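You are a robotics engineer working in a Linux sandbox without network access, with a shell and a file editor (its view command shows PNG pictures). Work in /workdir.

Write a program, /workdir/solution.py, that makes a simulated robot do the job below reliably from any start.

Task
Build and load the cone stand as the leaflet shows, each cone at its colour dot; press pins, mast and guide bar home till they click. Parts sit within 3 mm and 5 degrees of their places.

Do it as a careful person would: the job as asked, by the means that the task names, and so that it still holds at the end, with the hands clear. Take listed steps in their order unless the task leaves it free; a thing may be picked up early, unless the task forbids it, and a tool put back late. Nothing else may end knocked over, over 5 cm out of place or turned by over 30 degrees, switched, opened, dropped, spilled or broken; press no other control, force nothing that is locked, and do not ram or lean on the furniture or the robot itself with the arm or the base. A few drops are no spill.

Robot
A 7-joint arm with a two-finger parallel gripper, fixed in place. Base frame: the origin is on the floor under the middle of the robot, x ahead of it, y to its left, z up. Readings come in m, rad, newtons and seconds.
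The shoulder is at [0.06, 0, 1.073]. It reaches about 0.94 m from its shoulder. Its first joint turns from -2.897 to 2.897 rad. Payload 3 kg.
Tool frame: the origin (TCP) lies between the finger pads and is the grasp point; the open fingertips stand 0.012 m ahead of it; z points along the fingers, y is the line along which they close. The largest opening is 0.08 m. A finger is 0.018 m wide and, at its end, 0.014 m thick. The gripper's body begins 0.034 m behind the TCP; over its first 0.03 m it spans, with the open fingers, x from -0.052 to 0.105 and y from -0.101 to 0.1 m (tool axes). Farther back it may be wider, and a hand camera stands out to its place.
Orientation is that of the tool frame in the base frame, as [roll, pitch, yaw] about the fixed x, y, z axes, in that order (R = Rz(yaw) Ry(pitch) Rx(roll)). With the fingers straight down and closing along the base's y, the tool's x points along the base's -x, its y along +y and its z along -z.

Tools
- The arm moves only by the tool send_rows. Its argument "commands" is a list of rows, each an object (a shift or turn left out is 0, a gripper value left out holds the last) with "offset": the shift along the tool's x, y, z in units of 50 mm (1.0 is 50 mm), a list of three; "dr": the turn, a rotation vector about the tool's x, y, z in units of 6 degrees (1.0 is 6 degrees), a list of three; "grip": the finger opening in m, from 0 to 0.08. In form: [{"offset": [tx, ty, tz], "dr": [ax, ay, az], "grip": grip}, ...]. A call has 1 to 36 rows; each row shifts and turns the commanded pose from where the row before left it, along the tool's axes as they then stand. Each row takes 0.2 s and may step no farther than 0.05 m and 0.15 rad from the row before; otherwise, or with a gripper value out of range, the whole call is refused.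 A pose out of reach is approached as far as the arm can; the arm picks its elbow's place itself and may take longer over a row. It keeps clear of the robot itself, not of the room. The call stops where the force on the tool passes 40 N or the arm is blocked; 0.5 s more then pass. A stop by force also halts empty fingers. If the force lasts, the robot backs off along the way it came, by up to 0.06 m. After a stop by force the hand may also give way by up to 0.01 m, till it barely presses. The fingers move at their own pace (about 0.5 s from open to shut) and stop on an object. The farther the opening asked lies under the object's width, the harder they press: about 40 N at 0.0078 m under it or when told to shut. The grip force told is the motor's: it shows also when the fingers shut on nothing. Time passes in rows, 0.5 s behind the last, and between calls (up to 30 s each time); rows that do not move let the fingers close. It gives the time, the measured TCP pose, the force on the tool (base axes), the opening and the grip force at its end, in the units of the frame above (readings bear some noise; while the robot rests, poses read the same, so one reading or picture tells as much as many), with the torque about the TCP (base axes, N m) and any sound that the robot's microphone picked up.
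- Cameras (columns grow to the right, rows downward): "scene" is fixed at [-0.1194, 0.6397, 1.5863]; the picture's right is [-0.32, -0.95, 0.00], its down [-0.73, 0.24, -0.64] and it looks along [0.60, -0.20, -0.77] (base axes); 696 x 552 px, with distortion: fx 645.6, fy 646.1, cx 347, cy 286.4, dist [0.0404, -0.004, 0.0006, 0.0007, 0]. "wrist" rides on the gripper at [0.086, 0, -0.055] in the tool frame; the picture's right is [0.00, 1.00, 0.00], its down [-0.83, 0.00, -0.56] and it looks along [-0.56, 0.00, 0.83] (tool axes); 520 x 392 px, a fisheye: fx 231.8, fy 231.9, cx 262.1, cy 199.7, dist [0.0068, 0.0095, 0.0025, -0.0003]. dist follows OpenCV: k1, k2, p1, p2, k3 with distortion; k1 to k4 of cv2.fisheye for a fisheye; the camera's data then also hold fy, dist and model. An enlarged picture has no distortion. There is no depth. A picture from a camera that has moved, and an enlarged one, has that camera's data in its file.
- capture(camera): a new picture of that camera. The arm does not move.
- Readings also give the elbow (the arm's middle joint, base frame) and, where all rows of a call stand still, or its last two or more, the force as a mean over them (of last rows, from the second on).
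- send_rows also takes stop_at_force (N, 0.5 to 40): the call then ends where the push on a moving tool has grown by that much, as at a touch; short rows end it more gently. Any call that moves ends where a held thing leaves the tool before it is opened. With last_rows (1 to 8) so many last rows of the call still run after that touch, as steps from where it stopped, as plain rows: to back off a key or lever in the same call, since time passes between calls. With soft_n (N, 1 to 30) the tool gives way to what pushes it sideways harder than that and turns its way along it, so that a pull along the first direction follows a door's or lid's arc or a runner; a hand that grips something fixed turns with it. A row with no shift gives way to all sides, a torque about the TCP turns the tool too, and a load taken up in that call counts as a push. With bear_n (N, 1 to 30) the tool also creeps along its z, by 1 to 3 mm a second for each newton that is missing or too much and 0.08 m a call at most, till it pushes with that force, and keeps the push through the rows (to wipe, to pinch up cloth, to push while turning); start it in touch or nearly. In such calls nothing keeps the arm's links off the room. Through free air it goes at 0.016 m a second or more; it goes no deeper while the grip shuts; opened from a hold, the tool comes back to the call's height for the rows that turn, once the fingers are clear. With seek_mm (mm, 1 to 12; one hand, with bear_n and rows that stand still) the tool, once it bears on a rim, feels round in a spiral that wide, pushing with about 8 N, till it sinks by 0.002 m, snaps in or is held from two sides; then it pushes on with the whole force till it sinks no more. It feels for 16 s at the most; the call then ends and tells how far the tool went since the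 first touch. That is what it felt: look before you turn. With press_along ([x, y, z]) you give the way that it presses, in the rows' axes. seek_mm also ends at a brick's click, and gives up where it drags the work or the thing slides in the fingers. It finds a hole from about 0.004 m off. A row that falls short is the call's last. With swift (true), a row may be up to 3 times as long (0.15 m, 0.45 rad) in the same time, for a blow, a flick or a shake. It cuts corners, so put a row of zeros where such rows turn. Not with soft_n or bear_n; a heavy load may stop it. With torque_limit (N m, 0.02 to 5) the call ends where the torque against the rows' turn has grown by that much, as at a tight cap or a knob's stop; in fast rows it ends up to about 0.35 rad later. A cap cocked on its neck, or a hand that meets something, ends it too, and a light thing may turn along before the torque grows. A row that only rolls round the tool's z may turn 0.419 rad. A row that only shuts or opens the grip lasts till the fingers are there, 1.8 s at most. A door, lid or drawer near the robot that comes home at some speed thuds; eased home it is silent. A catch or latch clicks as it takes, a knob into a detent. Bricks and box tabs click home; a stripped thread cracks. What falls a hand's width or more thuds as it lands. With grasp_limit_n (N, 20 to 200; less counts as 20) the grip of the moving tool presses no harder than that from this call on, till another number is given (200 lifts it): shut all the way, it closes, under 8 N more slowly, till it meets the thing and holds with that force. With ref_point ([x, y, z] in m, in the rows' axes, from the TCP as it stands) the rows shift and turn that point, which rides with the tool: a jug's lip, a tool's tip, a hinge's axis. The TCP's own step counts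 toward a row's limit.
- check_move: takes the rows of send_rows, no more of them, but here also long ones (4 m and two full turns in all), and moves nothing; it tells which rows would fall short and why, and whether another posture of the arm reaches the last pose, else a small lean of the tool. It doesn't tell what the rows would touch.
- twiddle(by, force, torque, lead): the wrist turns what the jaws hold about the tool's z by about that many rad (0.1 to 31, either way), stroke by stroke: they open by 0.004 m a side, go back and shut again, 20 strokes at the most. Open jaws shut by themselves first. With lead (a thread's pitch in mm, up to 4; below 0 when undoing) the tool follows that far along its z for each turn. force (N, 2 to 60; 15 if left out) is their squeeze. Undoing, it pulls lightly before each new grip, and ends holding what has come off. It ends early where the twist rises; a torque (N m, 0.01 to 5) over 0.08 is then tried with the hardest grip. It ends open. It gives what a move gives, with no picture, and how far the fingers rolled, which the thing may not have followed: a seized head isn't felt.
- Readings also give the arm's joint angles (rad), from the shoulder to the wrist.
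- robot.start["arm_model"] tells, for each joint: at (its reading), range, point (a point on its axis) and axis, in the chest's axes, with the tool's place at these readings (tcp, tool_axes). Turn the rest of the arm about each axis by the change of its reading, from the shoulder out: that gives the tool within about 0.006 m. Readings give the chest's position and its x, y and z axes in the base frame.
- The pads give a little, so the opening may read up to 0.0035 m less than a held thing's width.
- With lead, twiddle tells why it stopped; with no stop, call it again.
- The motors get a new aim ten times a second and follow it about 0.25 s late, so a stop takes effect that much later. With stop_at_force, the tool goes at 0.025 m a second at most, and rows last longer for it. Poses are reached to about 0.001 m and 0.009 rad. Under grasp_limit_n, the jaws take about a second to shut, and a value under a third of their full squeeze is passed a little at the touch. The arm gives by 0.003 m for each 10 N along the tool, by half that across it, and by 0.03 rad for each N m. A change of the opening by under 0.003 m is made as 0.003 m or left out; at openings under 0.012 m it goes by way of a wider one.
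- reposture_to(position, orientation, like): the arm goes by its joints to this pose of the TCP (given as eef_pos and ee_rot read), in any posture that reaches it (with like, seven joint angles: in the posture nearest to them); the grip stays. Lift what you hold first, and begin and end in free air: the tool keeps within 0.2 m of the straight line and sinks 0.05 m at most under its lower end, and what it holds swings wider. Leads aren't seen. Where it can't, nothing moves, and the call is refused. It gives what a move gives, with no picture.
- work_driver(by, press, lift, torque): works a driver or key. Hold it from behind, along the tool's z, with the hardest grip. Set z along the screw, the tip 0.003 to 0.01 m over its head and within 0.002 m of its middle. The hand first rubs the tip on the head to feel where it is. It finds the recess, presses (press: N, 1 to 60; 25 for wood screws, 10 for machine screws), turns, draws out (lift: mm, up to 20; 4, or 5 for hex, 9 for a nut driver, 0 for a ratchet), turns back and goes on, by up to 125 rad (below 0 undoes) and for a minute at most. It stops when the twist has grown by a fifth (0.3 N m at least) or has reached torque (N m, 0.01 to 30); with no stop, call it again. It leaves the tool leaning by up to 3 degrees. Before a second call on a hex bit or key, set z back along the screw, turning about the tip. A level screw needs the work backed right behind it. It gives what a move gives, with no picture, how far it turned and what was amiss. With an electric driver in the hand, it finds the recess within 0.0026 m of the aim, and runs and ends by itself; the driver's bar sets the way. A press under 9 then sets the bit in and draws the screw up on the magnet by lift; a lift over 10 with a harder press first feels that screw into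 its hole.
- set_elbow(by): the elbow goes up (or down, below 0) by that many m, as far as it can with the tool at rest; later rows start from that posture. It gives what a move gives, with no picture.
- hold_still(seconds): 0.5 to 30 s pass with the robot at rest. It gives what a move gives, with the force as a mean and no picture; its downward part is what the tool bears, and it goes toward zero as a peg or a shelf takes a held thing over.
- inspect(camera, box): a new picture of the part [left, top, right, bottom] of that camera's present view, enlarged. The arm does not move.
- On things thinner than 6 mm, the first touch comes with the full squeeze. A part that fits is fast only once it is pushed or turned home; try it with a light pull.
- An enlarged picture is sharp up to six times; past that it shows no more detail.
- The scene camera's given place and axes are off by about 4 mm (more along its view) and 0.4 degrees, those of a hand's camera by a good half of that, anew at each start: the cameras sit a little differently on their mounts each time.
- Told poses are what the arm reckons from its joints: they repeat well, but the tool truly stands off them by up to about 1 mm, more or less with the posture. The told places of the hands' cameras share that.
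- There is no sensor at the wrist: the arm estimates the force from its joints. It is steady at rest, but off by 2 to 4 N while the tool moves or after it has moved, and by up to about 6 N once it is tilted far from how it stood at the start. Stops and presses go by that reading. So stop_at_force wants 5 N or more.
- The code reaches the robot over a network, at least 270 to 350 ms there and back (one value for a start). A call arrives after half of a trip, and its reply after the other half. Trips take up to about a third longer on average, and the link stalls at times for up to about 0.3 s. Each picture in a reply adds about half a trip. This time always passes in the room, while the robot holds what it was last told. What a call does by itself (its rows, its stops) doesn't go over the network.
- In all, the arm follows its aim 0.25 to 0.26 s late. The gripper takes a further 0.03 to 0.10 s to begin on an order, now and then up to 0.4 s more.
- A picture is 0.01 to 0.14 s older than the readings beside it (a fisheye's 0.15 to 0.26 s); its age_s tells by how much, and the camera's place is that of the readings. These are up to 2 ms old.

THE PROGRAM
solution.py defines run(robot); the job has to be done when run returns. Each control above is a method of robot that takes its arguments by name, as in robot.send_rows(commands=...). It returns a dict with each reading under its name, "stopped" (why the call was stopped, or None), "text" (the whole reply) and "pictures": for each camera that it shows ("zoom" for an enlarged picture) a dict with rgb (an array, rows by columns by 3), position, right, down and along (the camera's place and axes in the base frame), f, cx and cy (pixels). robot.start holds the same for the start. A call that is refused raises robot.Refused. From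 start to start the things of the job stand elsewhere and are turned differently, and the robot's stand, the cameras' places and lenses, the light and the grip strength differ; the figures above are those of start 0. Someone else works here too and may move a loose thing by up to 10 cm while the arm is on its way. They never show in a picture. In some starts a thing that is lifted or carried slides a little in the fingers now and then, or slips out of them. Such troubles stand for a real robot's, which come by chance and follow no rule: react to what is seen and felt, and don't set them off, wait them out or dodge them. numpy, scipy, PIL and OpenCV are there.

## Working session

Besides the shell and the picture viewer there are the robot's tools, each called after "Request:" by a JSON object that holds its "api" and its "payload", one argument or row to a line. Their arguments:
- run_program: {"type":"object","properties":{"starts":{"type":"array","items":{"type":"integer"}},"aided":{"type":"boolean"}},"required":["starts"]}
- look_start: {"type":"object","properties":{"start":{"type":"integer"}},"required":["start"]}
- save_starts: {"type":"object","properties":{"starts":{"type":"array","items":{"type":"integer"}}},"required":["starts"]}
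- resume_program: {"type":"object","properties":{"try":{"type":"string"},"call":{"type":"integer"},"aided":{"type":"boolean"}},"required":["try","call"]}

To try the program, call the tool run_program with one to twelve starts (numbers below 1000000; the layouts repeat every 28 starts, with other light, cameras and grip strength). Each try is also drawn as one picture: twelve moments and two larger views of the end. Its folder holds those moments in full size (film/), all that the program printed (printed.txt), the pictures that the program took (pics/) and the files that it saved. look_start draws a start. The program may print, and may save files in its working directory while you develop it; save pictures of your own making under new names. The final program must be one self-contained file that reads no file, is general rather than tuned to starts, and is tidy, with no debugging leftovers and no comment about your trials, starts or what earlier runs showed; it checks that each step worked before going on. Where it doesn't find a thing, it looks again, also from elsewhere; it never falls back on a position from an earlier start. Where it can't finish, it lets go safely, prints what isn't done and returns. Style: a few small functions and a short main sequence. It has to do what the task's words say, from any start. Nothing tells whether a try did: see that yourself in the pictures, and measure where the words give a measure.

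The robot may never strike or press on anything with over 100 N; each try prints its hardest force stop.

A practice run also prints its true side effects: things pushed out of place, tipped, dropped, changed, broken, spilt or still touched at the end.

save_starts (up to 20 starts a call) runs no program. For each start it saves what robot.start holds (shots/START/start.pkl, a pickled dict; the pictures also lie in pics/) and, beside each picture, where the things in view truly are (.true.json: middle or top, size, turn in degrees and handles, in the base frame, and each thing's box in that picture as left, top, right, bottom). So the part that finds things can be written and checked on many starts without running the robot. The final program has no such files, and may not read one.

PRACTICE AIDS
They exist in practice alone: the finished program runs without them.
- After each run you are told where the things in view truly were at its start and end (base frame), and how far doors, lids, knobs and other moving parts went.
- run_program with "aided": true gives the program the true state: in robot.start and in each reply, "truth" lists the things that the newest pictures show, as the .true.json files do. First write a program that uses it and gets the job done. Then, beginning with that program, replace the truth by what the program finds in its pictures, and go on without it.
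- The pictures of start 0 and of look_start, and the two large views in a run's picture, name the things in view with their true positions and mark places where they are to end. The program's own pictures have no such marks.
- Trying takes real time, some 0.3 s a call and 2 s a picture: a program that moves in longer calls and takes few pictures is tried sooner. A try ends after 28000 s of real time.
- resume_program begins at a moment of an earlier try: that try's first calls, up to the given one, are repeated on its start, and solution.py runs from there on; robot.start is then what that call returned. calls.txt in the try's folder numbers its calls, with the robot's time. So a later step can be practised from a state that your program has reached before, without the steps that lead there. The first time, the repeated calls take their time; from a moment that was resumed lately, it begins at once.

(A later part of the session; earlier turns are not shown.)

```bash
cd /workdir; cat src/90_job*
```

```text
# ---------------------------------------------------------------- handling one part

TOUCH = 8  # newtons


def pinch(arm, kind):
    """Shut the fingers on a part; the tool's pose.  Felt would pinch its peg, so it is held lightly and lifted at once."""
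    down, tool, up = arm.pose, arm.measured, arm.pose.shifted(Z * 17 * MM)
    for opening in kind.squeezes:
        if not arm.follow([arm.pose, arm.pose, up, up], grip=opening, grasp_limit_n=20):
            arm.go(up, grip=opening)
        if arm.holds(kind):
            return tool
        note("  EMPTY", arm.opening)
        arm.grip(kind.opening)
        arm.ease(down, stop_at_force=TOUCH)
    if not kind.squeezes:
        arm.grip(0)
    if not arm.holds(kind):
        raise Trouble("the fingers shut on nothing")
    return arm.measured


def sight(bench, part, above):
    """The part as close pictures show it: from over it and, where that leaves doubt, from the side too."""
    arm, kind = bench.arm, part.kind
    bench.travel(above, grip=kind.opening)
    views = arm.looks(part)
    seen, quality = refit(part, views, (3, 0.7), (1.5, 2), tries=6)
    if kind is BAR or quality < 0.8 * kind.clear:
        note("doubt", f"q {quality:.2f}")
        views += bench.side_looks(part, above)
        bench.travel(above)
        guesses = [part, recognise(seen, views, kind.sure)[0] if kind is BAR else seen]
        seen, quality = fittest(refit(guess, views, (4, 4), (2, 2), tries=6) for guess in guesses)
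    note("pick", f"q {quality:.2f}", bench.base.inv.R @ (seen.middle - part.middle) * 1e3, angle(seen.pose.axis, part.pose.axis) / DEG)
    keep("pick", views, part, seen)
    if quality < 0.2:
        raise Trouble("it is no longer where it was")
    return seen if part.upright else end_for_end(seen, views)


def pick(bench, part, grasp):
    """Look again at a part and take it; False if it is too far from where it was thought to be for this grasp."""
    arm, kind = bench.arm, part.kind
    note("PICK", tell(part), f"cost {grasp.cost:.2f} rise {grasp.rise * 1e3:.0f}", round(yaw_of((bench.base.inv @ grasp.pose).R) / DEG), round(angle(grasp.pose.axis, -Z) / DEG))
    rise = part.skin[:, 2].max() + 20 * MM - grasp.pose(np.concatenate(fingers(kind.opening)))[:, 2].min()
    seen = sight(bench, part, grasp.pose.shifted(Z * rise))
    if np.linalg.norm(seen.core - part.core, axis=1).max() > 6 * MM:
        note("REPLAN", tell(seen))
        part.pose = seen.pose
        return False
    goal = (grasp.pose.shifted(seen.middle - part.middle) if kind.round and part.upright
            else seen.pose @ part.pose.inv @ grasp.pose) @ Pose(-arm.centre)
    arm.go(Pose((*goal.p[:2], arm.pose.p[2]), goal.R))
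    arm.go(goal.shifted(-Z * 3 * MM * (kind.thin and grasp.rise > 8 * MM)), stop_at_force=TOUCH)
    if arm.measured.p[2] > goal.p[2] + 2.5 * MM:
        bench.bumps.append(arm.measured(np.concatenate([finger[finger[:, 2] > 9 * MM] for finger in fingers(arm.opening)])))
        raise Trouble("the fingers met something")
    tool = pinch(arm, kind)
    note("grip", arm.opening, arm.reading["gripper_force"], (tool.p - goal.p) * 1e3)
    end = min(seen.ends, key=lambda one: np.linalg.norm(one.pose(Z * kind.grips[0][0]) - tool.p))
    bench.loose.remove(part)
    bench.load, bench.origin = Part(kind, squared(Part(kind, tool.inv @ end.pose)).pose.shifted(arm.centre)), tool
    return True


def in_hand(arm, load):
    """The load as pictures show it in the fingers, where it may have slid or turned."""
    kind, sway, pivot = load.kind, 6 if load.kind.round else 2.5, Pose(load.pose(Z * load.pose.inv.p[2]))
    if not arm.holds(kind):
        raise Trouble("it has slipped from the fingers")

    def shown(pose, views):
        """How much of the outline is in sight.  A pose must not win by hiding most of it behind the hand."""
        return 1 + sum(len(outline(kind.shape, pose, view)[0]) for view in views)

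    def near(pose, views, sway, tries):
        """Neither the size of squashed felt nor the look along the guide bar tells how far off they are."""
        blind = kind is PAD or kind is BAR and abs(load.pose.R[1, 0]) < 0.5
        frame = arm.pose @ Pose(pivot.p, turn(Y * np.arctan(load.pose.axis[0] / load.pose.axis[2]) * blind))
        turns = (1.5, sway, 0) if kind.round else (0.3, sway, 0.5)
        pose, quality = fit(kind.held or kind.shape, pose, views, frame, (0.1 if blind else 1.5, 0.5, 3), turns, tries=tries)
        return pose, quality * min(1.1 * shown(pose, views) / shown(arm.pose @ load.pose, views), 1) ** 2

    def closely(pose):
        """A turn about the grip is hard to see, so it is only believed if it fits clearly better than a slide."""
        views, grip = arm.looks(Part(kind, pose)), load.pose.inv(pivot.p)
        keep("hand", views, Part(kind, arm.pose @ load.pose), Part(kind, pose))
        slid = near(Pose(pose(grip), arm.pose.R @ load.pose.R) @ Pose(-grip), views, 0.4, 8)
        turned = near(pose, views, sway, 8)
        return turned if turned[1] > slid[1] + 0.05 else slid

    pose, quality = closely(arm.pose @ load.pose)
    q0 = quality
    if quality < 0.8 * kind.clear:
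        steps, tilts = np.arange(-10, 11, 5) * MM, np.arange(-60, 61, 2 * sway) * DEG
        slips = [arm.pose @ pivot.nudged(slip) @ pivot.inv @ load.pose
                 for slip in np.r_[grid(steps, [0], steps, [0], [0], [0]), grid([0], [0], steps[1:], [0], tilts, [0])]]
        wide = [arm.look(np.concatenate([slip(kind.shape.at[::20]) for slip in slips]))]
        pose, quality = fittest([(pose, quality), closely(fittest(near(slip, wide, sway, 0) for slip in slips)[0])])
    new = Part(kind, arm.pose.inv @ pose)
    note("hand", f"q {q0:.2f} {quality:.2f}", (new.pose(Z * load.pose.inv.p[2]) - load.pose(Z * load.pose.inv.p[2])) * 1e3, (new.pose.p - load.pose.p) * 1e3, Rotation.from_matrix(new.pose.R @ load.pose.R.T).as_rotvec() / DEG, arm.opening, arm.reading["gripper_force"])
    if quality < kind.clear / 3:
        raise Trouble("it is not to be seen in the fingers")
    if kind is PIN and quality > 0.8 * kind.clear:
        arm.centre = new.pose(Z * new.pose.inv.p[2]) * Y
    return new


def hover(bench, seat, height):
    """Carry the load to some height over its seat and see how it sits in the fingers; the plan to release it."""
    for _ in range(3):
        planned, release = bench.load, plan_release(bench.arm.joints, bench.relief(), bench.load, seat, 6 * MM)
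        if release.pose is None:
            raise Trouble("there is no room to set it down")
        bench.travel(release.pose.shifted(seat.pose.axis * height * seat.upright + Z * (20 * MM - release.rise * bool(height))))
        bench.load = in_hand(bench.arm, planned)
        if angle(planned.pose.axis, bench.load.pose.axis) < 6 * DEG:
            return release
    raise Trouble("it keeps turning in the fingers")


def aligned(tool, load, target):
    """The tool pose, turned as little as can be, that brings the load to the target."""
    now = tool @ load.pose
    R = swing(now.axis, target.pose.axis) @ now.R
    if not load.kind.round:
        R = max((target.pose.R @ spin.R for spin in load.kind.spins), key=lambda other: np.trace(other.T @ R))
    return Pose(target.pose.p, R) @ load.pose.inv


def held_well(load):
    """Whether the fingers close on a part's axis, rather than holding it by their very tips."""
    return np.linalg.norm(load.pose.inv.p[:2]) < 6 * MM


def peck(arm, seated, entry):
    """Try for a hole at spots along the camera's line of sight.  Feeling round would turn a rod that is held aslant."""
    ahead, height = unit(seated.axis * (1, 1, 0)), entry + 8 * MM
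    for step in np.array([0, -1, 1, -2, 2, -3, 3]) * 1.5 * MM:
        spot = seated.shifted(ahead * step)
        arm.settle(spot.shifted(Z * height))
        arm.ease(spot, step=0.7 * MM, stop_at_force=6)
        note("peck", step * 1e3, (arm.measured.p[2] - seated.p[2]) * 1e3, arm.reading["ft_force"])
        if arm.measured.p[2] - spot.p[2] < 7 * MM:
            return
        height = max(arm.measured.p[2] - spot.p[2], entry) + 5 * MM
        arm.go(spot.shifted(Z * height))


def insert(bench, target):
    """Line the load up over the target by sight and lower it with a light touch; the tool's pose once it is in."""
    arm, kind, up = bench.arm, target.kind, target.pose.axis
    entry = kind.entry - kind.seat
    for reach, aside in ((3, 0), (5, 1.2), (7, -1.2)):
        rise = hover(bench, target, entry).rise
        seated, arm.clicked = aligned(arm.pose, bench.load, target), False
        if kind.sunk and angle(seated.axis, -up) > 25 * DEG:
            peck(arm, seated @ Pose(Y * aside * MM), entry)
        else:
            arm.settle(seated.shifted(up * (entry + 8 * MM)))
            arm.ease(seated.shifted(up * (rise or -2 * MM)), stop_at_force=TOUCH)
            if kind is not PAD and abs(arm.measured.p[2] - seated.p[2] - entry) < 3 * MM:
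                arm.feel(-up, reach)
                note("seek", arm.reading["stopped"])
        note("down", f"{(arm.measured.p[2] - seated.p[2]) * 1e3:.1f} of {rise * 1e3:.1f}", (bench.base.inv.R @ (arm.measured(bench.load.pose.p) - target.pose.p))[:2] * 1e3, arm.reading["ft_force"], arm.clicked, round(yaw_of((bench.base.inv @ seated).R) / DEG), round(angle(seated.axis, -Z) / DEG))
        if arm.measured.p[2] - seated.p[2] < kind.slide + (12 if held_well(bench.load) else 7) * MM:
            return Pose(arm.measured.p, seated.R)
    raise Trouble("it does not go in")


def press(arm, seated):
    """Push down harder and harder, making up for how the arm bends, till it clicks."""
    for _ in range(9):
        straight = Pose((*seated.p[:2], arm.measured.p[2]), seated.R)
        gave = arm.go((straight @ arm.measured.inv @ arm.pose).shifted(-Z * 3 * MM))
        note("press", (arm.measured.p - seated.p) * 1e3, arm.reading["ft_force"], arm.clicked)
        if arm.clicked or not gave:
            break
    arm.go(Pose((*seated.p[:2], arm.measured.p[2]), seated.R))


def let_go(bench):
    """Ease the grip so that the part can settle, open and lift clear.  From the guide bar the fingers draw back first."""
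    arm, kind = bench.arm, bench.load.kind
    for opening in (arm.opening + 4 * MM, max(kind.opening, arm.opening + 0.01)):
        arm.grip(min(opening, 0.08))
    bench.load = None
    back = arm.pose.shifted(-arm.pose.axis * 0.03 * (kind is BAR))
    arm.go(back, Pose((*back.p[:2], arm.pose.p[2] + 0.06), back.R))


def check(bench, target):
    """See where the part that was just let go at the target has come to rest."""
    views = [bench.arm.look(target.skin)]
    if target.kind is MAST and target.planted:
        views += bench.side_looks(target, bench.arm.pose)
    seen, quality = refit(target, views, (0.3 if target.planted else 2, 1), (2, 2), tries=6)
    note("check", f"q {quality:.2f}", bench.base.inv.R @ (seen.pose.p - target.pose.p) * 1e3, bench.base.inv.R @ seen.pose.axis / DEG)
    keep("check", views, target, seen)
    if quality < 0.2:
        raise Trouble("it is not where it was put")
    if target.planted and not bench.arm.clicked:
        seen = end_for_end(seen, views)
    bench.loose.append(seen)
    bench.suspects = [seen]
    return seen


def fit_part(bench, part, grasp, target):
    """Take a part to its target.  One that is held by the very fingertips is left to be pressed with a new grip."""
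    bench.suspects = [part, target]
    if not pick(bench, part, grasp):
        return
    seated = insert(bench, target)
    pressed = part.kind.clicks and held_well(bench.load)
    if pressed:
        press(bench.arm, seated)
    let_go(bench)
    seen = check(bench, target)
    if not seen.sits_at(target):
        if bench.arm.clicked or not part.kind.clicks:
            raise Trouble("it does not sit right")
    elif part.kind is MAST and pressed and not bench.arm.clicked:
        seen.pose = seen.flipped.pose  # its ends look alike, but only its foot clicks


def move_part(bench, part, grasp, spot):
    """Take a part to a free spot and lower it till it touches."""
    arm = bench.arm
    bench.suspects = [part, spot]
    if not pick(bench, part, grasp):
        return
    rise = hover(bench, spot, 0).rise
    down = aligned(arm.pose, bench.load, spot).shifted(Z * max(rise - 4 * MM, -2 * MM))
    arm.go(down.shifted(Z * 20 * MM))
    arm.go(down, stop_at_force=TOUCH)
    arm.go(arm.measured)
    let_go(bench)
    check(bench, spot)
    bench.loose[-1] = levelled(bench.loose[-1], bench.base)


def put_back(bench):
    """If the fingers still hold something, lower it where it was taken and let go."""
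    arm = bench.arm
    if bench.load and arm.holds(bench.load.kind):
        with suppress(Trouble):
            bench.travel(bench.origin.shifted(Z * 35 * MM))
        arm.go(Pose((*arm.pose.p[:2], bench.origin.p[2]), arm.pose.R), stop_at_force=TOUCH)
        let_go(bench)
    bench.load = None


# ---------------------------------------------------------------- making room

AWKWARD = 13  # the cost from which a plan is only followed if there is no other


def easy(part):
    """The most that a plan for a part should cost."""
    return 2.8 if part.upright else AWKWARD


def due(bench, kind):
    """The targets of the jobs up to the first one for a kind of part."""
    return [bench.target(*job) for job in bench.jobs[:[kind for kind, _ in bench.jobs].index(kind) + 1]]


def onward(bench, part, place):
    """The grasp that would take a loose part from some place to its target, once that is due."""
    *earlier, target = due(bench, part.kind)
    return plan_grasp(bench.arm.joints, bench.relief([*earlier, place], without=[part]), place, target)


def within_reach(bench, part, without):
    """A tool pose that would lift a part from where it is if some others were gone."""
    relief = bench.relief([part], without)
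    return next(filter(None, (plan_hold(bench.arm.joints, relief, hold).pose for hold in holds(part, part))), None)


def set_aside(bench, part, keep_clear=()):
    """Move a part to a free spot from which it can go on easily, standing if that can be done, or else into the open."""
    relief, room, stopgaps = bench.relief(), bench.relief(due(bench, part.kind)[:-1], without=[part]), []
    for points in keep_clear:
        room.add(points)
    can_lie = not part.upright if part.kind is BAR else part.kind is not PAD
    for lying in itertools.compress((False, True), (not part.kind.sunk, can_lie)):
        spots = free_spots(room, part, lying)
        for count in (15, 15, 30, 30) if lying else (5, 10):
            plans = [(plan_grasp(bench.arm.joints, relief, part, spot), spot) for spot in itertools.islice(spots, count)]
            plans = [(onward(bench, part, spot).cost, grasp, spot) for grasp, spot in plans if grasp.pose]
            stopgaps += plans
            for cost, grasp, spot in sorted(plans, key=lambda plan: np.round(plan[0] + plan[1].cost / 2)):
                if cost < 0.9 * easy(spot):
                    move_part(bench, part, grasp, spot)
                    return True
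    if stopgaps and not part.upright and not same_place(part, stopgaps[0][2]):
        move_part(bench, part, *stopgaps[0][1:])
        return True
    return False


def push(bench, part, start, end):
    """Push a part along with shut fingers, and see where it went."""
    arm, shift = bench.arm, end.p - start.p
    bench.suspects = [part, Part(part.kind, part.pose.shifted(shift))]
    note("PUSH", tell(part), bench.base.inv.R @ shift * 1e3, (bench.base.inv @ start).p * 1e3, round(yaw_of((bench.base.inv @ start).R) / DEG), round(angle(start.axis, -Z) / DEG))
    bench.travel(start.shifted(Z * 0.04), grip=0)
    arm.look(part.skin)
    arm.settle(start.shifted(Z * 0.04))
    if arm.go(start, stop_at_force=TOUCH):
        arm.go(start.shifted(shift + unit(shift) * 7 * MM), stop_at_force=TOUCH)
    note("pushed", (bench.base.inv @ arm.measured).p * 1e3, arm.reading["stopped"])
    arm.go(arm.pose.shifted(Z * 0.03 - unit(shift) * 4 * MM))
    bench.search()


def plan_shove(bench, part, without):
    """The tool poses that push a part from a wall or a post and then take it.  What may roll is pushed lengthwise."""
    relief, along, flat = bench.relief(without=[part, *without]), unit((part.core[-1] - part.core[0]) * (1, 1, 0)), part.kind in (PAD, HOLDER)
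    if part.lying or part.kind is BAR:
        ways = [sign * way for way in (bench.base.R[:, 0], along) if abs(way @ along) > 0.75 for sign in (1, -1)]
    else:
        ways = [bench.base.R @ turn(Z * bearing * DEG) @ X for bearing in range(0, 360 * flat, 45)]
    inner = part.core[3:-3] if part.kind.thin else 0.85 * part.skin[::10] + 0.15 * part.middle
    for distance, way in itertools.product(np.arange(0.04, 0.3, 0.02), ways):
        moved = Part(part.kind, part.pose.shifted(way * distance))
        clear = relief.lift(np.concatenate(dotted(inner, inner + way * distance, 3 * MM)), 0) < 0
        level = abs(relief.lift(moved.middle[None], 0) - relief.lift(part.middle[None], 0)) < 2 * MM
        start = clear and level and plan_push(bench.arm.joints, relief, part, way * distance)
        grasp = start and within_reach(bench, moved, [part, *without])
        if grasp:
            return [start, start.shifted(way * distance), grasp]
    return []


def dig_out(bench, part):
    """Push a part to where it can be taken, or set aside the nearest loose part that keeps the hand from it."""
    poses, gone = plan_shove(bench, part, []), []
    if poses:
        push(bench, part, *poses[:2])
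        return True
    for other in sorted(bench.loose, key=lambda other: np.linalg.norm(other.middle - part.middle))[1:13]:
        grasp = within_reach(bench, part, [*gone, other])
        poses = [grasp] * 2 if grasp else plan_shove(bench, part, [*gone, other])
        if not poses:
            gone.append(other)
        elif set_aside(bench, other, [pose(hand(part.kind.opening)) for pose in poses + bench.arm.joints.line(*poses[:2])]):
            return True
    return False


def make_way(bench, parts):
    """Help on one of some parts that cannot go straight to their targets; False if there is no way to."""
    stuck = [part for part in parts if not within_reach(bench, part, [])]
    return any(set_aside(bench, part) for part in parts if part not in stuck) or any(dig_out(bench, part) for part in stuck)


# ---------------------------------------------------------------- the job

def book(bench, jobs):
    """Strike off a job whose part sits at its place and, where it has to, has clicked.  Note how pins and mast lean."""
    for part, (kind, post) in itertools.product(bench.loose, jobs):
        if part.sits_at(bench.target(kind, post)) and (bench.arm.clicked or not kind.clicks):
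            bench.loose.remove(part)
            bench.fitted[kind, post], bench.arm.clicked = part, False
            if kind.sunk:
                foot, pose = bench.posts[post].p, part.pose
                bench.posts[post] = Pose(foot, swing(pose.axis, pose(Z * kind.length) - foot) @ pose.R)
            return True
    return False


def install(bench, jobs):
    """Work on the handiest of some jobs.  A part that has fallen on the base would be in the way, so it goes first."""
    targets, relief = [bench.target(*job) for job in jobs], bench.relief()
    parts = [part for part in bench.loose if part.kind in dict(jobs)]
    parts = [part for part in parts if (np.abs(bench.base.inv(part.core)[:, :2]) < (0.15, 0.03)).all(1).any()] or parts
    plans = [(part, plan_grasp(bench.arm.joints, relief, part, target), target) for part in parts
             for target in [min((one for one in targets if one.kind is part.kind), key=lambda one: not same_place(part, one))]]
    part, grasp, target = min(plans, key=lambda plan: plan[1].cost, default=(None, NO_CHOICE, None))
    if grasp.cost < AWKWARD or not make_way(bench, parts):
        if grasp.pose is None:
            bench.suspects = parts
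            raise Trouble("it is not in sight and within reach")
        fit_part(bench, part, grasp, target)


def advance(bench):
    """Take one step; True if a job is done.  The cones and the mast would shut the guide bar in, so it is freed first."""
    jobs = [job for job in bench.jobs if job[0].shape is bench.jobs[0][0].shape]
    if book(bench, jobs):
        return True
    bars = [part for part in bench.loose if part.kind is BAR and len(jobs) == 4 and jobs[0][0] in CONES]
    if not make_way(bench, [bar for bar in bars if onward(bench, bar, bar).cost > easy(bar)]):
        install(bench, jobs)
    return False


def do_next_job(bench):
    """Keep at it till one more part is fitted.  After any trouble the hand is emptied and the table searched."""
    troubles, upset, bench.bumps = [], False, []
    for _ in range(25):
        try:
            if upset:
                put_back(bench)
                bench.search()
            upset = False
            if advance(bench):
                return
        except (Trouble, bench.arm.robot.Refused) as trouble:
            note("TROUBLE", trouble)
            troubles, upset = [*troubles, str(trouble)], True
            if len(troubles) > 9 or troubles.count(str(trouble)) > 4:
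                break
    raise Trouble(f"{bench.jobs[0][0].name}: " + "; ".join(dict.fromkeys(troubles or ["it does not go home"])))


def run(robot):
    bench = Bench(robot)
    try:
        bench.take_stock()
        while bench.jobs:
            do_next_job(bench)
        print("The stand is built and loaded.")
    except Exception as trouble:
        note("END", traceback.format_exc())
        put_back(bench)
        print(f"Stopped ({trouble}). Not fitted:", ", ".join(kind.name for kind, _ in bench.jobs) or "any part")
    if bench.leaflet:
        with suppress(Trouble):
            bench.travel(bench.base @ PERCH)
```

```bash
cd /workdir; cat src/10_head.py src/20_shapes.py src/25_kit.py src/30_camera.py
```

```text
"""Build and load the overlock cone stand: pins, felt pads, holders, cones, mast, guide bar.

Parts are found with the wrist camera by fitting their outlines, measured again in the hand,
set down by feel and checked by sight.  Lengths are in metres and angles in radians.
"""
import itertools
from collections import namedtuple
from contextlib import suppress
from dataclasses import dataclass

import cv2
import numpy as np
from scipy import ndimage
from scipy.optimize import least_squares
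from scipy.spatial import cKDTree
from scipy.spatial.transform import Rotation

MM = 0.001
DEG = np.pi / 180
X, Y, Z = np.eye(3)


class Trouble(Exception):
    """A step did not work."""


# ---------------------------------------------------------------- geometry

def unit(v):
    return v / np.maximum(np.linalg.norm(v, axis=-1, keepdims=True), 1e-12)


def turn(vector):
    return cv2.Rodrigues(np.asarray(vector, float))[0]


def angle(a, b):
    return np.arccos(np.clip(unit(a) @ unit(b), -1, 1))


def swing(a, b):
    """The shortest rotation that takes direction a to direction b."""
    return turn(unit(np.cross(a, b)) * angle(a, b))


def heading(axis):
    """Axes with this z and a level y."""
    return turn(Z * np.arctan2(axis[1], axis[0])) @ turn(Y * angle(axis, Z))


def grid(*ranges):
    return np.array(list(itertools.product(*ranges)), float)


class Pose:
    """A place p and axes R; pose @ pose chains them and pose(points) maps points."""

    def __init__(self, p, R=np.eye(3)):
        self.p, self.R = np.array(p, float), np.array(R, float)

    def __matmul__(self, other):
        return Pose(self(other.p), self.R @ other.R)

    def __call__(self, points):
        return np.asarray(points) @ self.R.T + self.p

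    @property
    def inv(self):
        return Pose(-self.p @ self.R, self.R.T)

    @property
    def axis(self):
        return self.R[:, 2]

    def shifted(self, by):
        return Pose(self.p + by, self.R)

    def nudged(self, step):
        """Shifted by step[:3] and turned by step[3:], in its own axes."""
        return self @ Pose(step[:3], turn(step[3:]))


# ---------------------------------------------------------------- shapes

Shape = namedtuple("Shape", "skin bulk at along face_a face_b convex sharp")
ROUND = np.array([(np.cos(a), np.sin(a)) for a in np.arange(48) * 7.5 * DEG])


def oblong(width, depth, chamfer=0):
    x, y = width / 2, depth / 2
    half = np.array([(x, y - chamfer), (x - chamfer, y), (chamfer - x, y), (-x, y - chamfer)])
    return np.r_[half, -half][::1 if chamfer else 2]


def dotted(start, end, pitch):
    count = max(int(np.ceil(np.linalg.norm(end - start, axis=-1).max() / pitch)), 1)
    return np.linspace(start, end, 2 * count + 1)[1::2]


def solid(section, profile, pose=Pose((0, 0, 0)), pitch=2 * MM):
    """Points on the skin and the edges of a cross-section swept along a profile of (scale, height) in mm.

    The profile runs up the outside.  Its first and last entries only tell how the faces go on.
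    """
    rings = np.array([np.c_[section * s, np.full(len(section), z)] for s, z in profile]) * MM
    after = np.roll(rings, -1, 1)
    faces = unit(np.cross(after[:-1] - rings[1:], after[1:] - rings[:-1]))
    found = []

    def add(start, end, a, b, convex):
        found.extend((at, unit(end - start), a, b, convex, a @ b < 0.8) for at in dotted(start, end, pitch))

    for i, j in itertools.product(range(1, len(rings) - 1), range(len(section))):
        below, above = faces[i - 1, j], faces[i, j]
        add(rings[i, j], after[i, j], below, above, (rings[i + 1, j] - rings[i, j]) @ below < 0)
        if i < len(rings) - 2 and profile[i + 1][1] > profile[i][1]:
            add(rings[i, j], rings[i + 1, j], faces[i, j - 1], above, True)
    loops = dotted(rings, after, pitch).swapaxes(0, 1)
    skin = np.concatenate([dotted(a, b, pitch).reshape(-1, 3) for a, b in zip(loops, loops[1:])])
    skin = skin[np.unique(np.round(2 * skin / pitch), axis=0, return_index=True)[1]]
    at, along, a, b, convex, sharp = map(np.array, zip(*found))
    return Shape(pose(skin), [], pose(at), along @ pose.R.T, a @ pose.R.T, b @ pose.R.T, convex, sharp)


def joined(*solids, bulk=()):
    """One shape of several.  `bulk` lists boxes inside it, as ranges in mm, that hide the edges behind them."""
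    return Shape(*map(np.concatenate, zip(*solids)))._replace(bulk=[np.transpose(box) * MM for box in bulk])


def edges_of(shape, chosen):
    return Shape(shape.skin, shape.bulk, *(column[chosen] for column in shape[2:]))


def block(x, y, z, pitch=4):
    """Points on the faces of a box that spans the given ranges in mm."""
    points = grid(*(np.linspace(a, b, int(np.ceil((b - a) / pitch)) + 1) for a, b in (x, y, z)))
    return points[(points == points.min(0)).any(1) | (points == points.max(0)).any(1)] * MM


# ---------------------------------------------------------------- the kit

# The base's frame has its origin in the middle of its top, x along the row of holes and y toward the mast.
# A part's own frame has its origin under its foot and z along its axis.
BOARD, TABLE, TABLE_EDGE = -22 * MM, -32 * MM, -195 * MM
HOLES = grid([-117, -39, 39, 117], [0], [0]) * MM
DOTS = HOLES - 34.5 * MM * Y
SOCKET = np.array([0, 58, 0]) * MM
RACK = grid([-135, -85, -35, 15], [-101], [-21.5]) * MM
PEGS = grid([235, 327], [39, 129], [-15]) * MM
STAND = np.array([165, 129, -22]) * MM
FIXTURES = np.r_[block((-392, 392), (-152, 172), (-23, -22), 2), block((-156, 156), (-41, 41), (-1, 0), 2),
                 block((-20, 20), (41, 74), (9, 10), 2), block((-152, 32), (-113, -89), (-11, -10), 2),
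                 block((152, 178), (116, 142), (1, 2), 2), block((-113, -101), (122, 146), (-5, -4), 2),
                 block((41, 53), (122, 146), (-5, -4), 2),
                 *(peg + solid(ROUND, [(18, -2), (18, 0), (4, 0), (4, 8), (0, 8)]).skin for peg in PEGS)]

PIN_SHAPE = solid(ROUND, [(0, 0), (3, 0), (4, 1.5), (4, 82.5), (2.4, 85), (0, 85)])
PIN_ENDS = (solid(ROUND, [(0, 0), (3, 0), (4, 1.5), (4, 4), (4, 5)], pitch=MM),
            solid(ROUND, [(4, 80), (4, 81), (4, 82.5), (2.4, 85), (0, 85)], pitch=MM))
PAD_SHAPE, SQUASHED_PAD = (solid(ROUND * (1, squash), [(4.5, 1), (5.5, 0), (28, 0), (28, 8), (5.5, 8), (4.5, 7)])
                           for squash in (1, 0.94))
HOLDER_SHAPE = joined(solid(ROUND, [(4.4, 1), (4.4, 0), (18, 0), (18, 6), (12.5, 40), (12.4, 40.5)]),
                      solid(ROUND, [(10.5, 39), (10.5, 40), (4.4, 40), (4.4, 39)]))
CONE_SHAPE = solid(ROUND, [(0, 0), (26.3, 0), (26.3, 6), (27.6, 16.8), (21.3, 91), (12.2, 101.5), (11.5, 110),
                           (8.4, 110), (8.4, 100)])
MAST_SHAPE = solid(oblong(12, 8, 1), [(0, 0), (0.8, 0), (1, 1), (1, 209), (0.8, 210), (0, 210)])
BAR_SHAPE = joined(solid(oblong(12, 9, 1.8), [(0, -130), (1, -130), (1, 130), (0, 130)],
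                         Pose(Z * 20.8 * MM, np.c_[Y, Z, X]), 4 * MM),
                   solid(oblong(19.3, 15.4), [(0, 0), (1, 0), (1, 16.2), (0, 16.2)], pitch=MM),
                   *(solid(ROUND[::4], ROUND[np.arange(0, 56, 4) % 48] * 0.9 + (5, 0),
                           Pose(hole + Z * 30.2 * MM, np.c_[Z, X, Y])) for hole in HOLES),
                   bulk=[((-129, 129), (-5, 5), (17.3, 24.3)), ((-9.3, 9.3), (-7.3, 7.3), (0.4, 16))])

# Colours: log red over green, log blue over green and log brightness, each against the board's wood, and tolerances.
COLOURS = {"table": ((-0.21, 0.08, -0.2), (0.09, 0.12, 0.7)), "green": ((-1.0, -0.3, -1.2), (0.55, 0.3, 0.9)),
           "white": ((-0.11, 0.19, 0.2), (0.08, 0.09, 0.22)), "grey": ((-0.11, 0.25, -0.3), (0.08, 0.08, 0.25)),
           "black": ((-0.03, 0.12, -1.8), (0.22, 0.22, 0.9)),
           "purple": ((0.65, 0.8, -0.85), (0.35, 0.38, 0.8)), "yellow": ((0.12, -0.95, -0.6), (0.2, 0.5, 0.8)),
           "teal": ((-0.87, 0.17, -0.75), (0.42, 0.2, 0.8)), "red": ((1.0, 0.14, -1.1), (0.45, 0.22, 0.8))}


@dataclass(eq=False)
class Kind:
    name: str
    shape: Shape
    length: float  # twice the height of its middle
    width: float
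    opening: float  # of the fingers, to take it
    grips: list  # where it can be held, best first: how far over its foot, and from how many degrees round its axis
    seat: float  # how far over the base its foot ends
    entry: float = 70 * MM  # how far over the base its foot first meets what it goes onto or into
    slide: float = 0  # how far it may be left to slide down by itself
    sunk: float = 0  # how much of it is hidden where it stands
    squeezes: tuple = ()  # if it is soft, the openings that may hold it, to be tried in turn
    rolls: tuple = (0,)  # how far it lets the closing fingers rock it, in degrees
    topples: float = 90  # by how many degrees, when it falls over
    round: bool = True
    thin: bool = False
    clicks: bool = False
    reversible: bool = False
    colour: str = None
    clear: float = 0.6  # how well its outline fits a close picture
    sure: float = 0.48  # a fit in pictures from farther off that leaves no doubt
    held: Shape = None  # its shape in the fingers, if they squash it

    @property
    def spins(self):
        """The turns round its axis that leave it as it was."""
        count = 24 if self.round else 2
        return [Pose((0, 0, 0), turn(Z * 2 * np.pi * i / count)) for i in range(count)]

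    @property
    def long_way(self):
        return np.eye(3)[np.ptp(self.shape.skin, axis=0).argmax()]


ROCKING = (0, 10, -10, 20, -20)
PIN = Kind("pin", PIN_SHAPE, 0.085, 0.008, 0.024, [(0.075, 0), (0.045, 0), (0.012, 0)], -0.015, entry=0, sunk=0.018,
           thin=True, clicks=True, clear=0.7, sure=0.56)
PAD = Kind("felt pad", PAD_SHAPE, 0.008, 0.056, 0.08, [(0.009, 0)], 0, slide=0.045, reversible=True,
           squeezes=(0.052, 0.0515, 0.051, 0.05, 0.049), colour="grey", held=SQUASHED_PAD)
HOLDER = Kind("holder", HOLDER_SHAPE, 0.04, 0.033, 0.057, [(0.028, 0), (0.012, 0)], 0.008, slide=0.035, rolls=ROCKING,
              colour="black")
CONES = [Kind(colour + " cone", CONE_SHAPE, 0.11, 0.046, 0.07, [(0.083, 0), (0.055, 0)], 0.008, slide=0.003,
              colour=colour) for colour in ("purple", "yellow", "teal", "red")]
MAST = Kind("mast", MAST_SHAPE, 0.21, 0.012, 0.03, grid((0.198, 0.15, 0.11, 0.06, 0.012), (0, 90)), -0.016,
            entry=0.01, sunk=0.036, round=False, thin=True, clicks=True, clear=0.48, sure=0.38)
BAR = Kind("guide bar", BAR_SHAPE, 0.0416, 0.015, 0.039, [(0.021, 0), (0.003, 90)], 0.178, entry=0.194, rolls=ROCKING,
           topples=100, round=False, thin=True, clicks=True, colour="white", clear=0.42, sure=0.5)


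@dataclass(eq=False)
class Part:
    kind: Kind
    pose: Pose

    @property
    def middle(self):
        return self.pose(Z * self.kind.length / 2)

    @property
    def upright(self):
        return self.pose.axis[2] > 0.95

    @property
    def planted(self):
        return self.upright and self.kind.sunk > 0

    @property
    def lying(self):
        return abs(self.pose.axis[2]) < 0.7

    @property
    def flipped(self):
        return Part(self.kind, self.pose @ Pose(Z * self.kind.length, turn(X * np.pi)))

    @property
    def ends(self):
        """The part and, if either end may go first, the part turned over."""
        return [self, self.flipped][:1 + self.kind.reversible]

    @property
    def skin(self):
        return self.pose(self.kind.shape.skin)

    @property
    def along(self):
        return self.pose.R @ self.kind.long_way

    @property
    def core(self):
        """Points on a line through the part, the long way."""
        return self.middle + np.outer(np.linspace(-0.45, 0.45, 31), self.along) * np.ptp(self.skin @ self.along)

    def moved(self, shift, spin):
        """The part shifted, and turned about its middle."""
        return Part(self.kind, Pose(self.middle + shift, turn(spin)) @ Pose(-self.middle) @ self.pose)

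    def sits_at(self, target):
        """Only a cone has play to the side, so for the others a miss that way is mostly the camera's."""
        miss = (self.middle - target.middle) * (1 if self.kind in CONES else (0.5, 0.5, 1))
        return self.kind is target.kind and np.linalg.norm(miss) < 2.6 * MM and any(
            angle(end.pose.axis, target.pose.axis) < 4 * DEG for end in self.ends)


# ---------------------------------------------------------------- pictures

class View:
    """A picture and its camera, corrected by `mount` (a shift and a turn in the camera's axes)."""

    def __init__(self, data, mount=np.zeros(6)):
        u, _, v = np.linalg.svd(np.stack([data["right"], data["down"], data["along"]], 1))
        self.told = Pose(data["position"], u @ v)
        self.pose = self.told.nudged(mount)
        self.f = np.array([data["f"], data.get("fy", data["f"])])
        self.centre = np.array([data["cx"], data["cy"]])
        self.model, self.dist = data.get("model"), data.get("dist")
        self.rgb, self.blurs = data["rgb"], {}
        self.hidden = np.zeros(self.rgb.shape[:2], np.uint8)
        if self.model == "fisheye":
            rows, columns = np.indices(self.hidden.shape)
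            self.hidden[np.hypot(columns - data["cx"], rows - data["cy"]) > 1.08 * data["f"]] = 1

    def pixels(self, points):
        q = self.pose.inv(points)
        if self.model == "fisheye":
            r = np.maximum(np.hypot(q[..., 0], q[..., 1]), 1e-9)
            t = np.arctan2(r, q[..., 2])
            flat = q[..., :2] * (t * np.polyval([*self.dist[::-1], 1], t * t) / r)[..., None]
        else:
            flat = q[..., :2] / np.maximum(q[..., 2:], 1e-3)
            if self.model:
                flat = flat * (1 + self.dist[0] * (flat ** 2).sum(-1, keepdims=True))
        return flat * self.f + self.centre

    def on_level(self, pixels, height):
        """The points at a height that the pixels show (not for the fisheye)."""
        flat = (pixels - self.centre) / self.f
        if self.model:
            flat = flat / (1 + self.dist[0] * (flat ** 2).sum(-1, keepdims=True))
        rays = np.c_[flat, np.ones(len(flat))] @ self.pose.R.T
        return self.pose.p + rays * (height - self.pose.p[2]) / np.minimum(rays[:, 2:], -1e-3)

    def hide(self, points):
        """Leave out what the hull of these points covers."""
        points = points[self.pose.inv(points)[:, 2] > 0.005]
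        if len(points):
            hull = cv2.convexHull(np.clip(self.pixels(points), -30000, 30000).astype("i4"))
            cv2.fillConvexPoly(self.hidden, hull, 1)

    def shows(self, pixels):
        height, width = self.hidden.shape
        x, y = np.moveaxis(np.round(pixels).astype(int), -1, 0)
        inside = (x > 1) & (y > 1) & (x < width - 2) & (y < height - 2)
        return inside & (self.hidden[np.clip(y, 0, height - 1), np.clip(x, 0, width - 1)] == 0)

    def blurred(self, sigma):
        level = max(-1, round(2 * np.log2(sigma)))
        if level not in self.blurs:
            self.blurs[level] = cv2.GaussianBlur(self.rgb.astype("f4"), (0, 0), 2 ** (level / 2))
        return self.blurs[level]


def sample(image, pixels):
    """The image's values at a table of pixels."""
    return cv2.remap(image, pixels.astype("f4"), None, cv2.INTER_LINEAR, borderMode=cv2.BORDER_REPLICATE)
```

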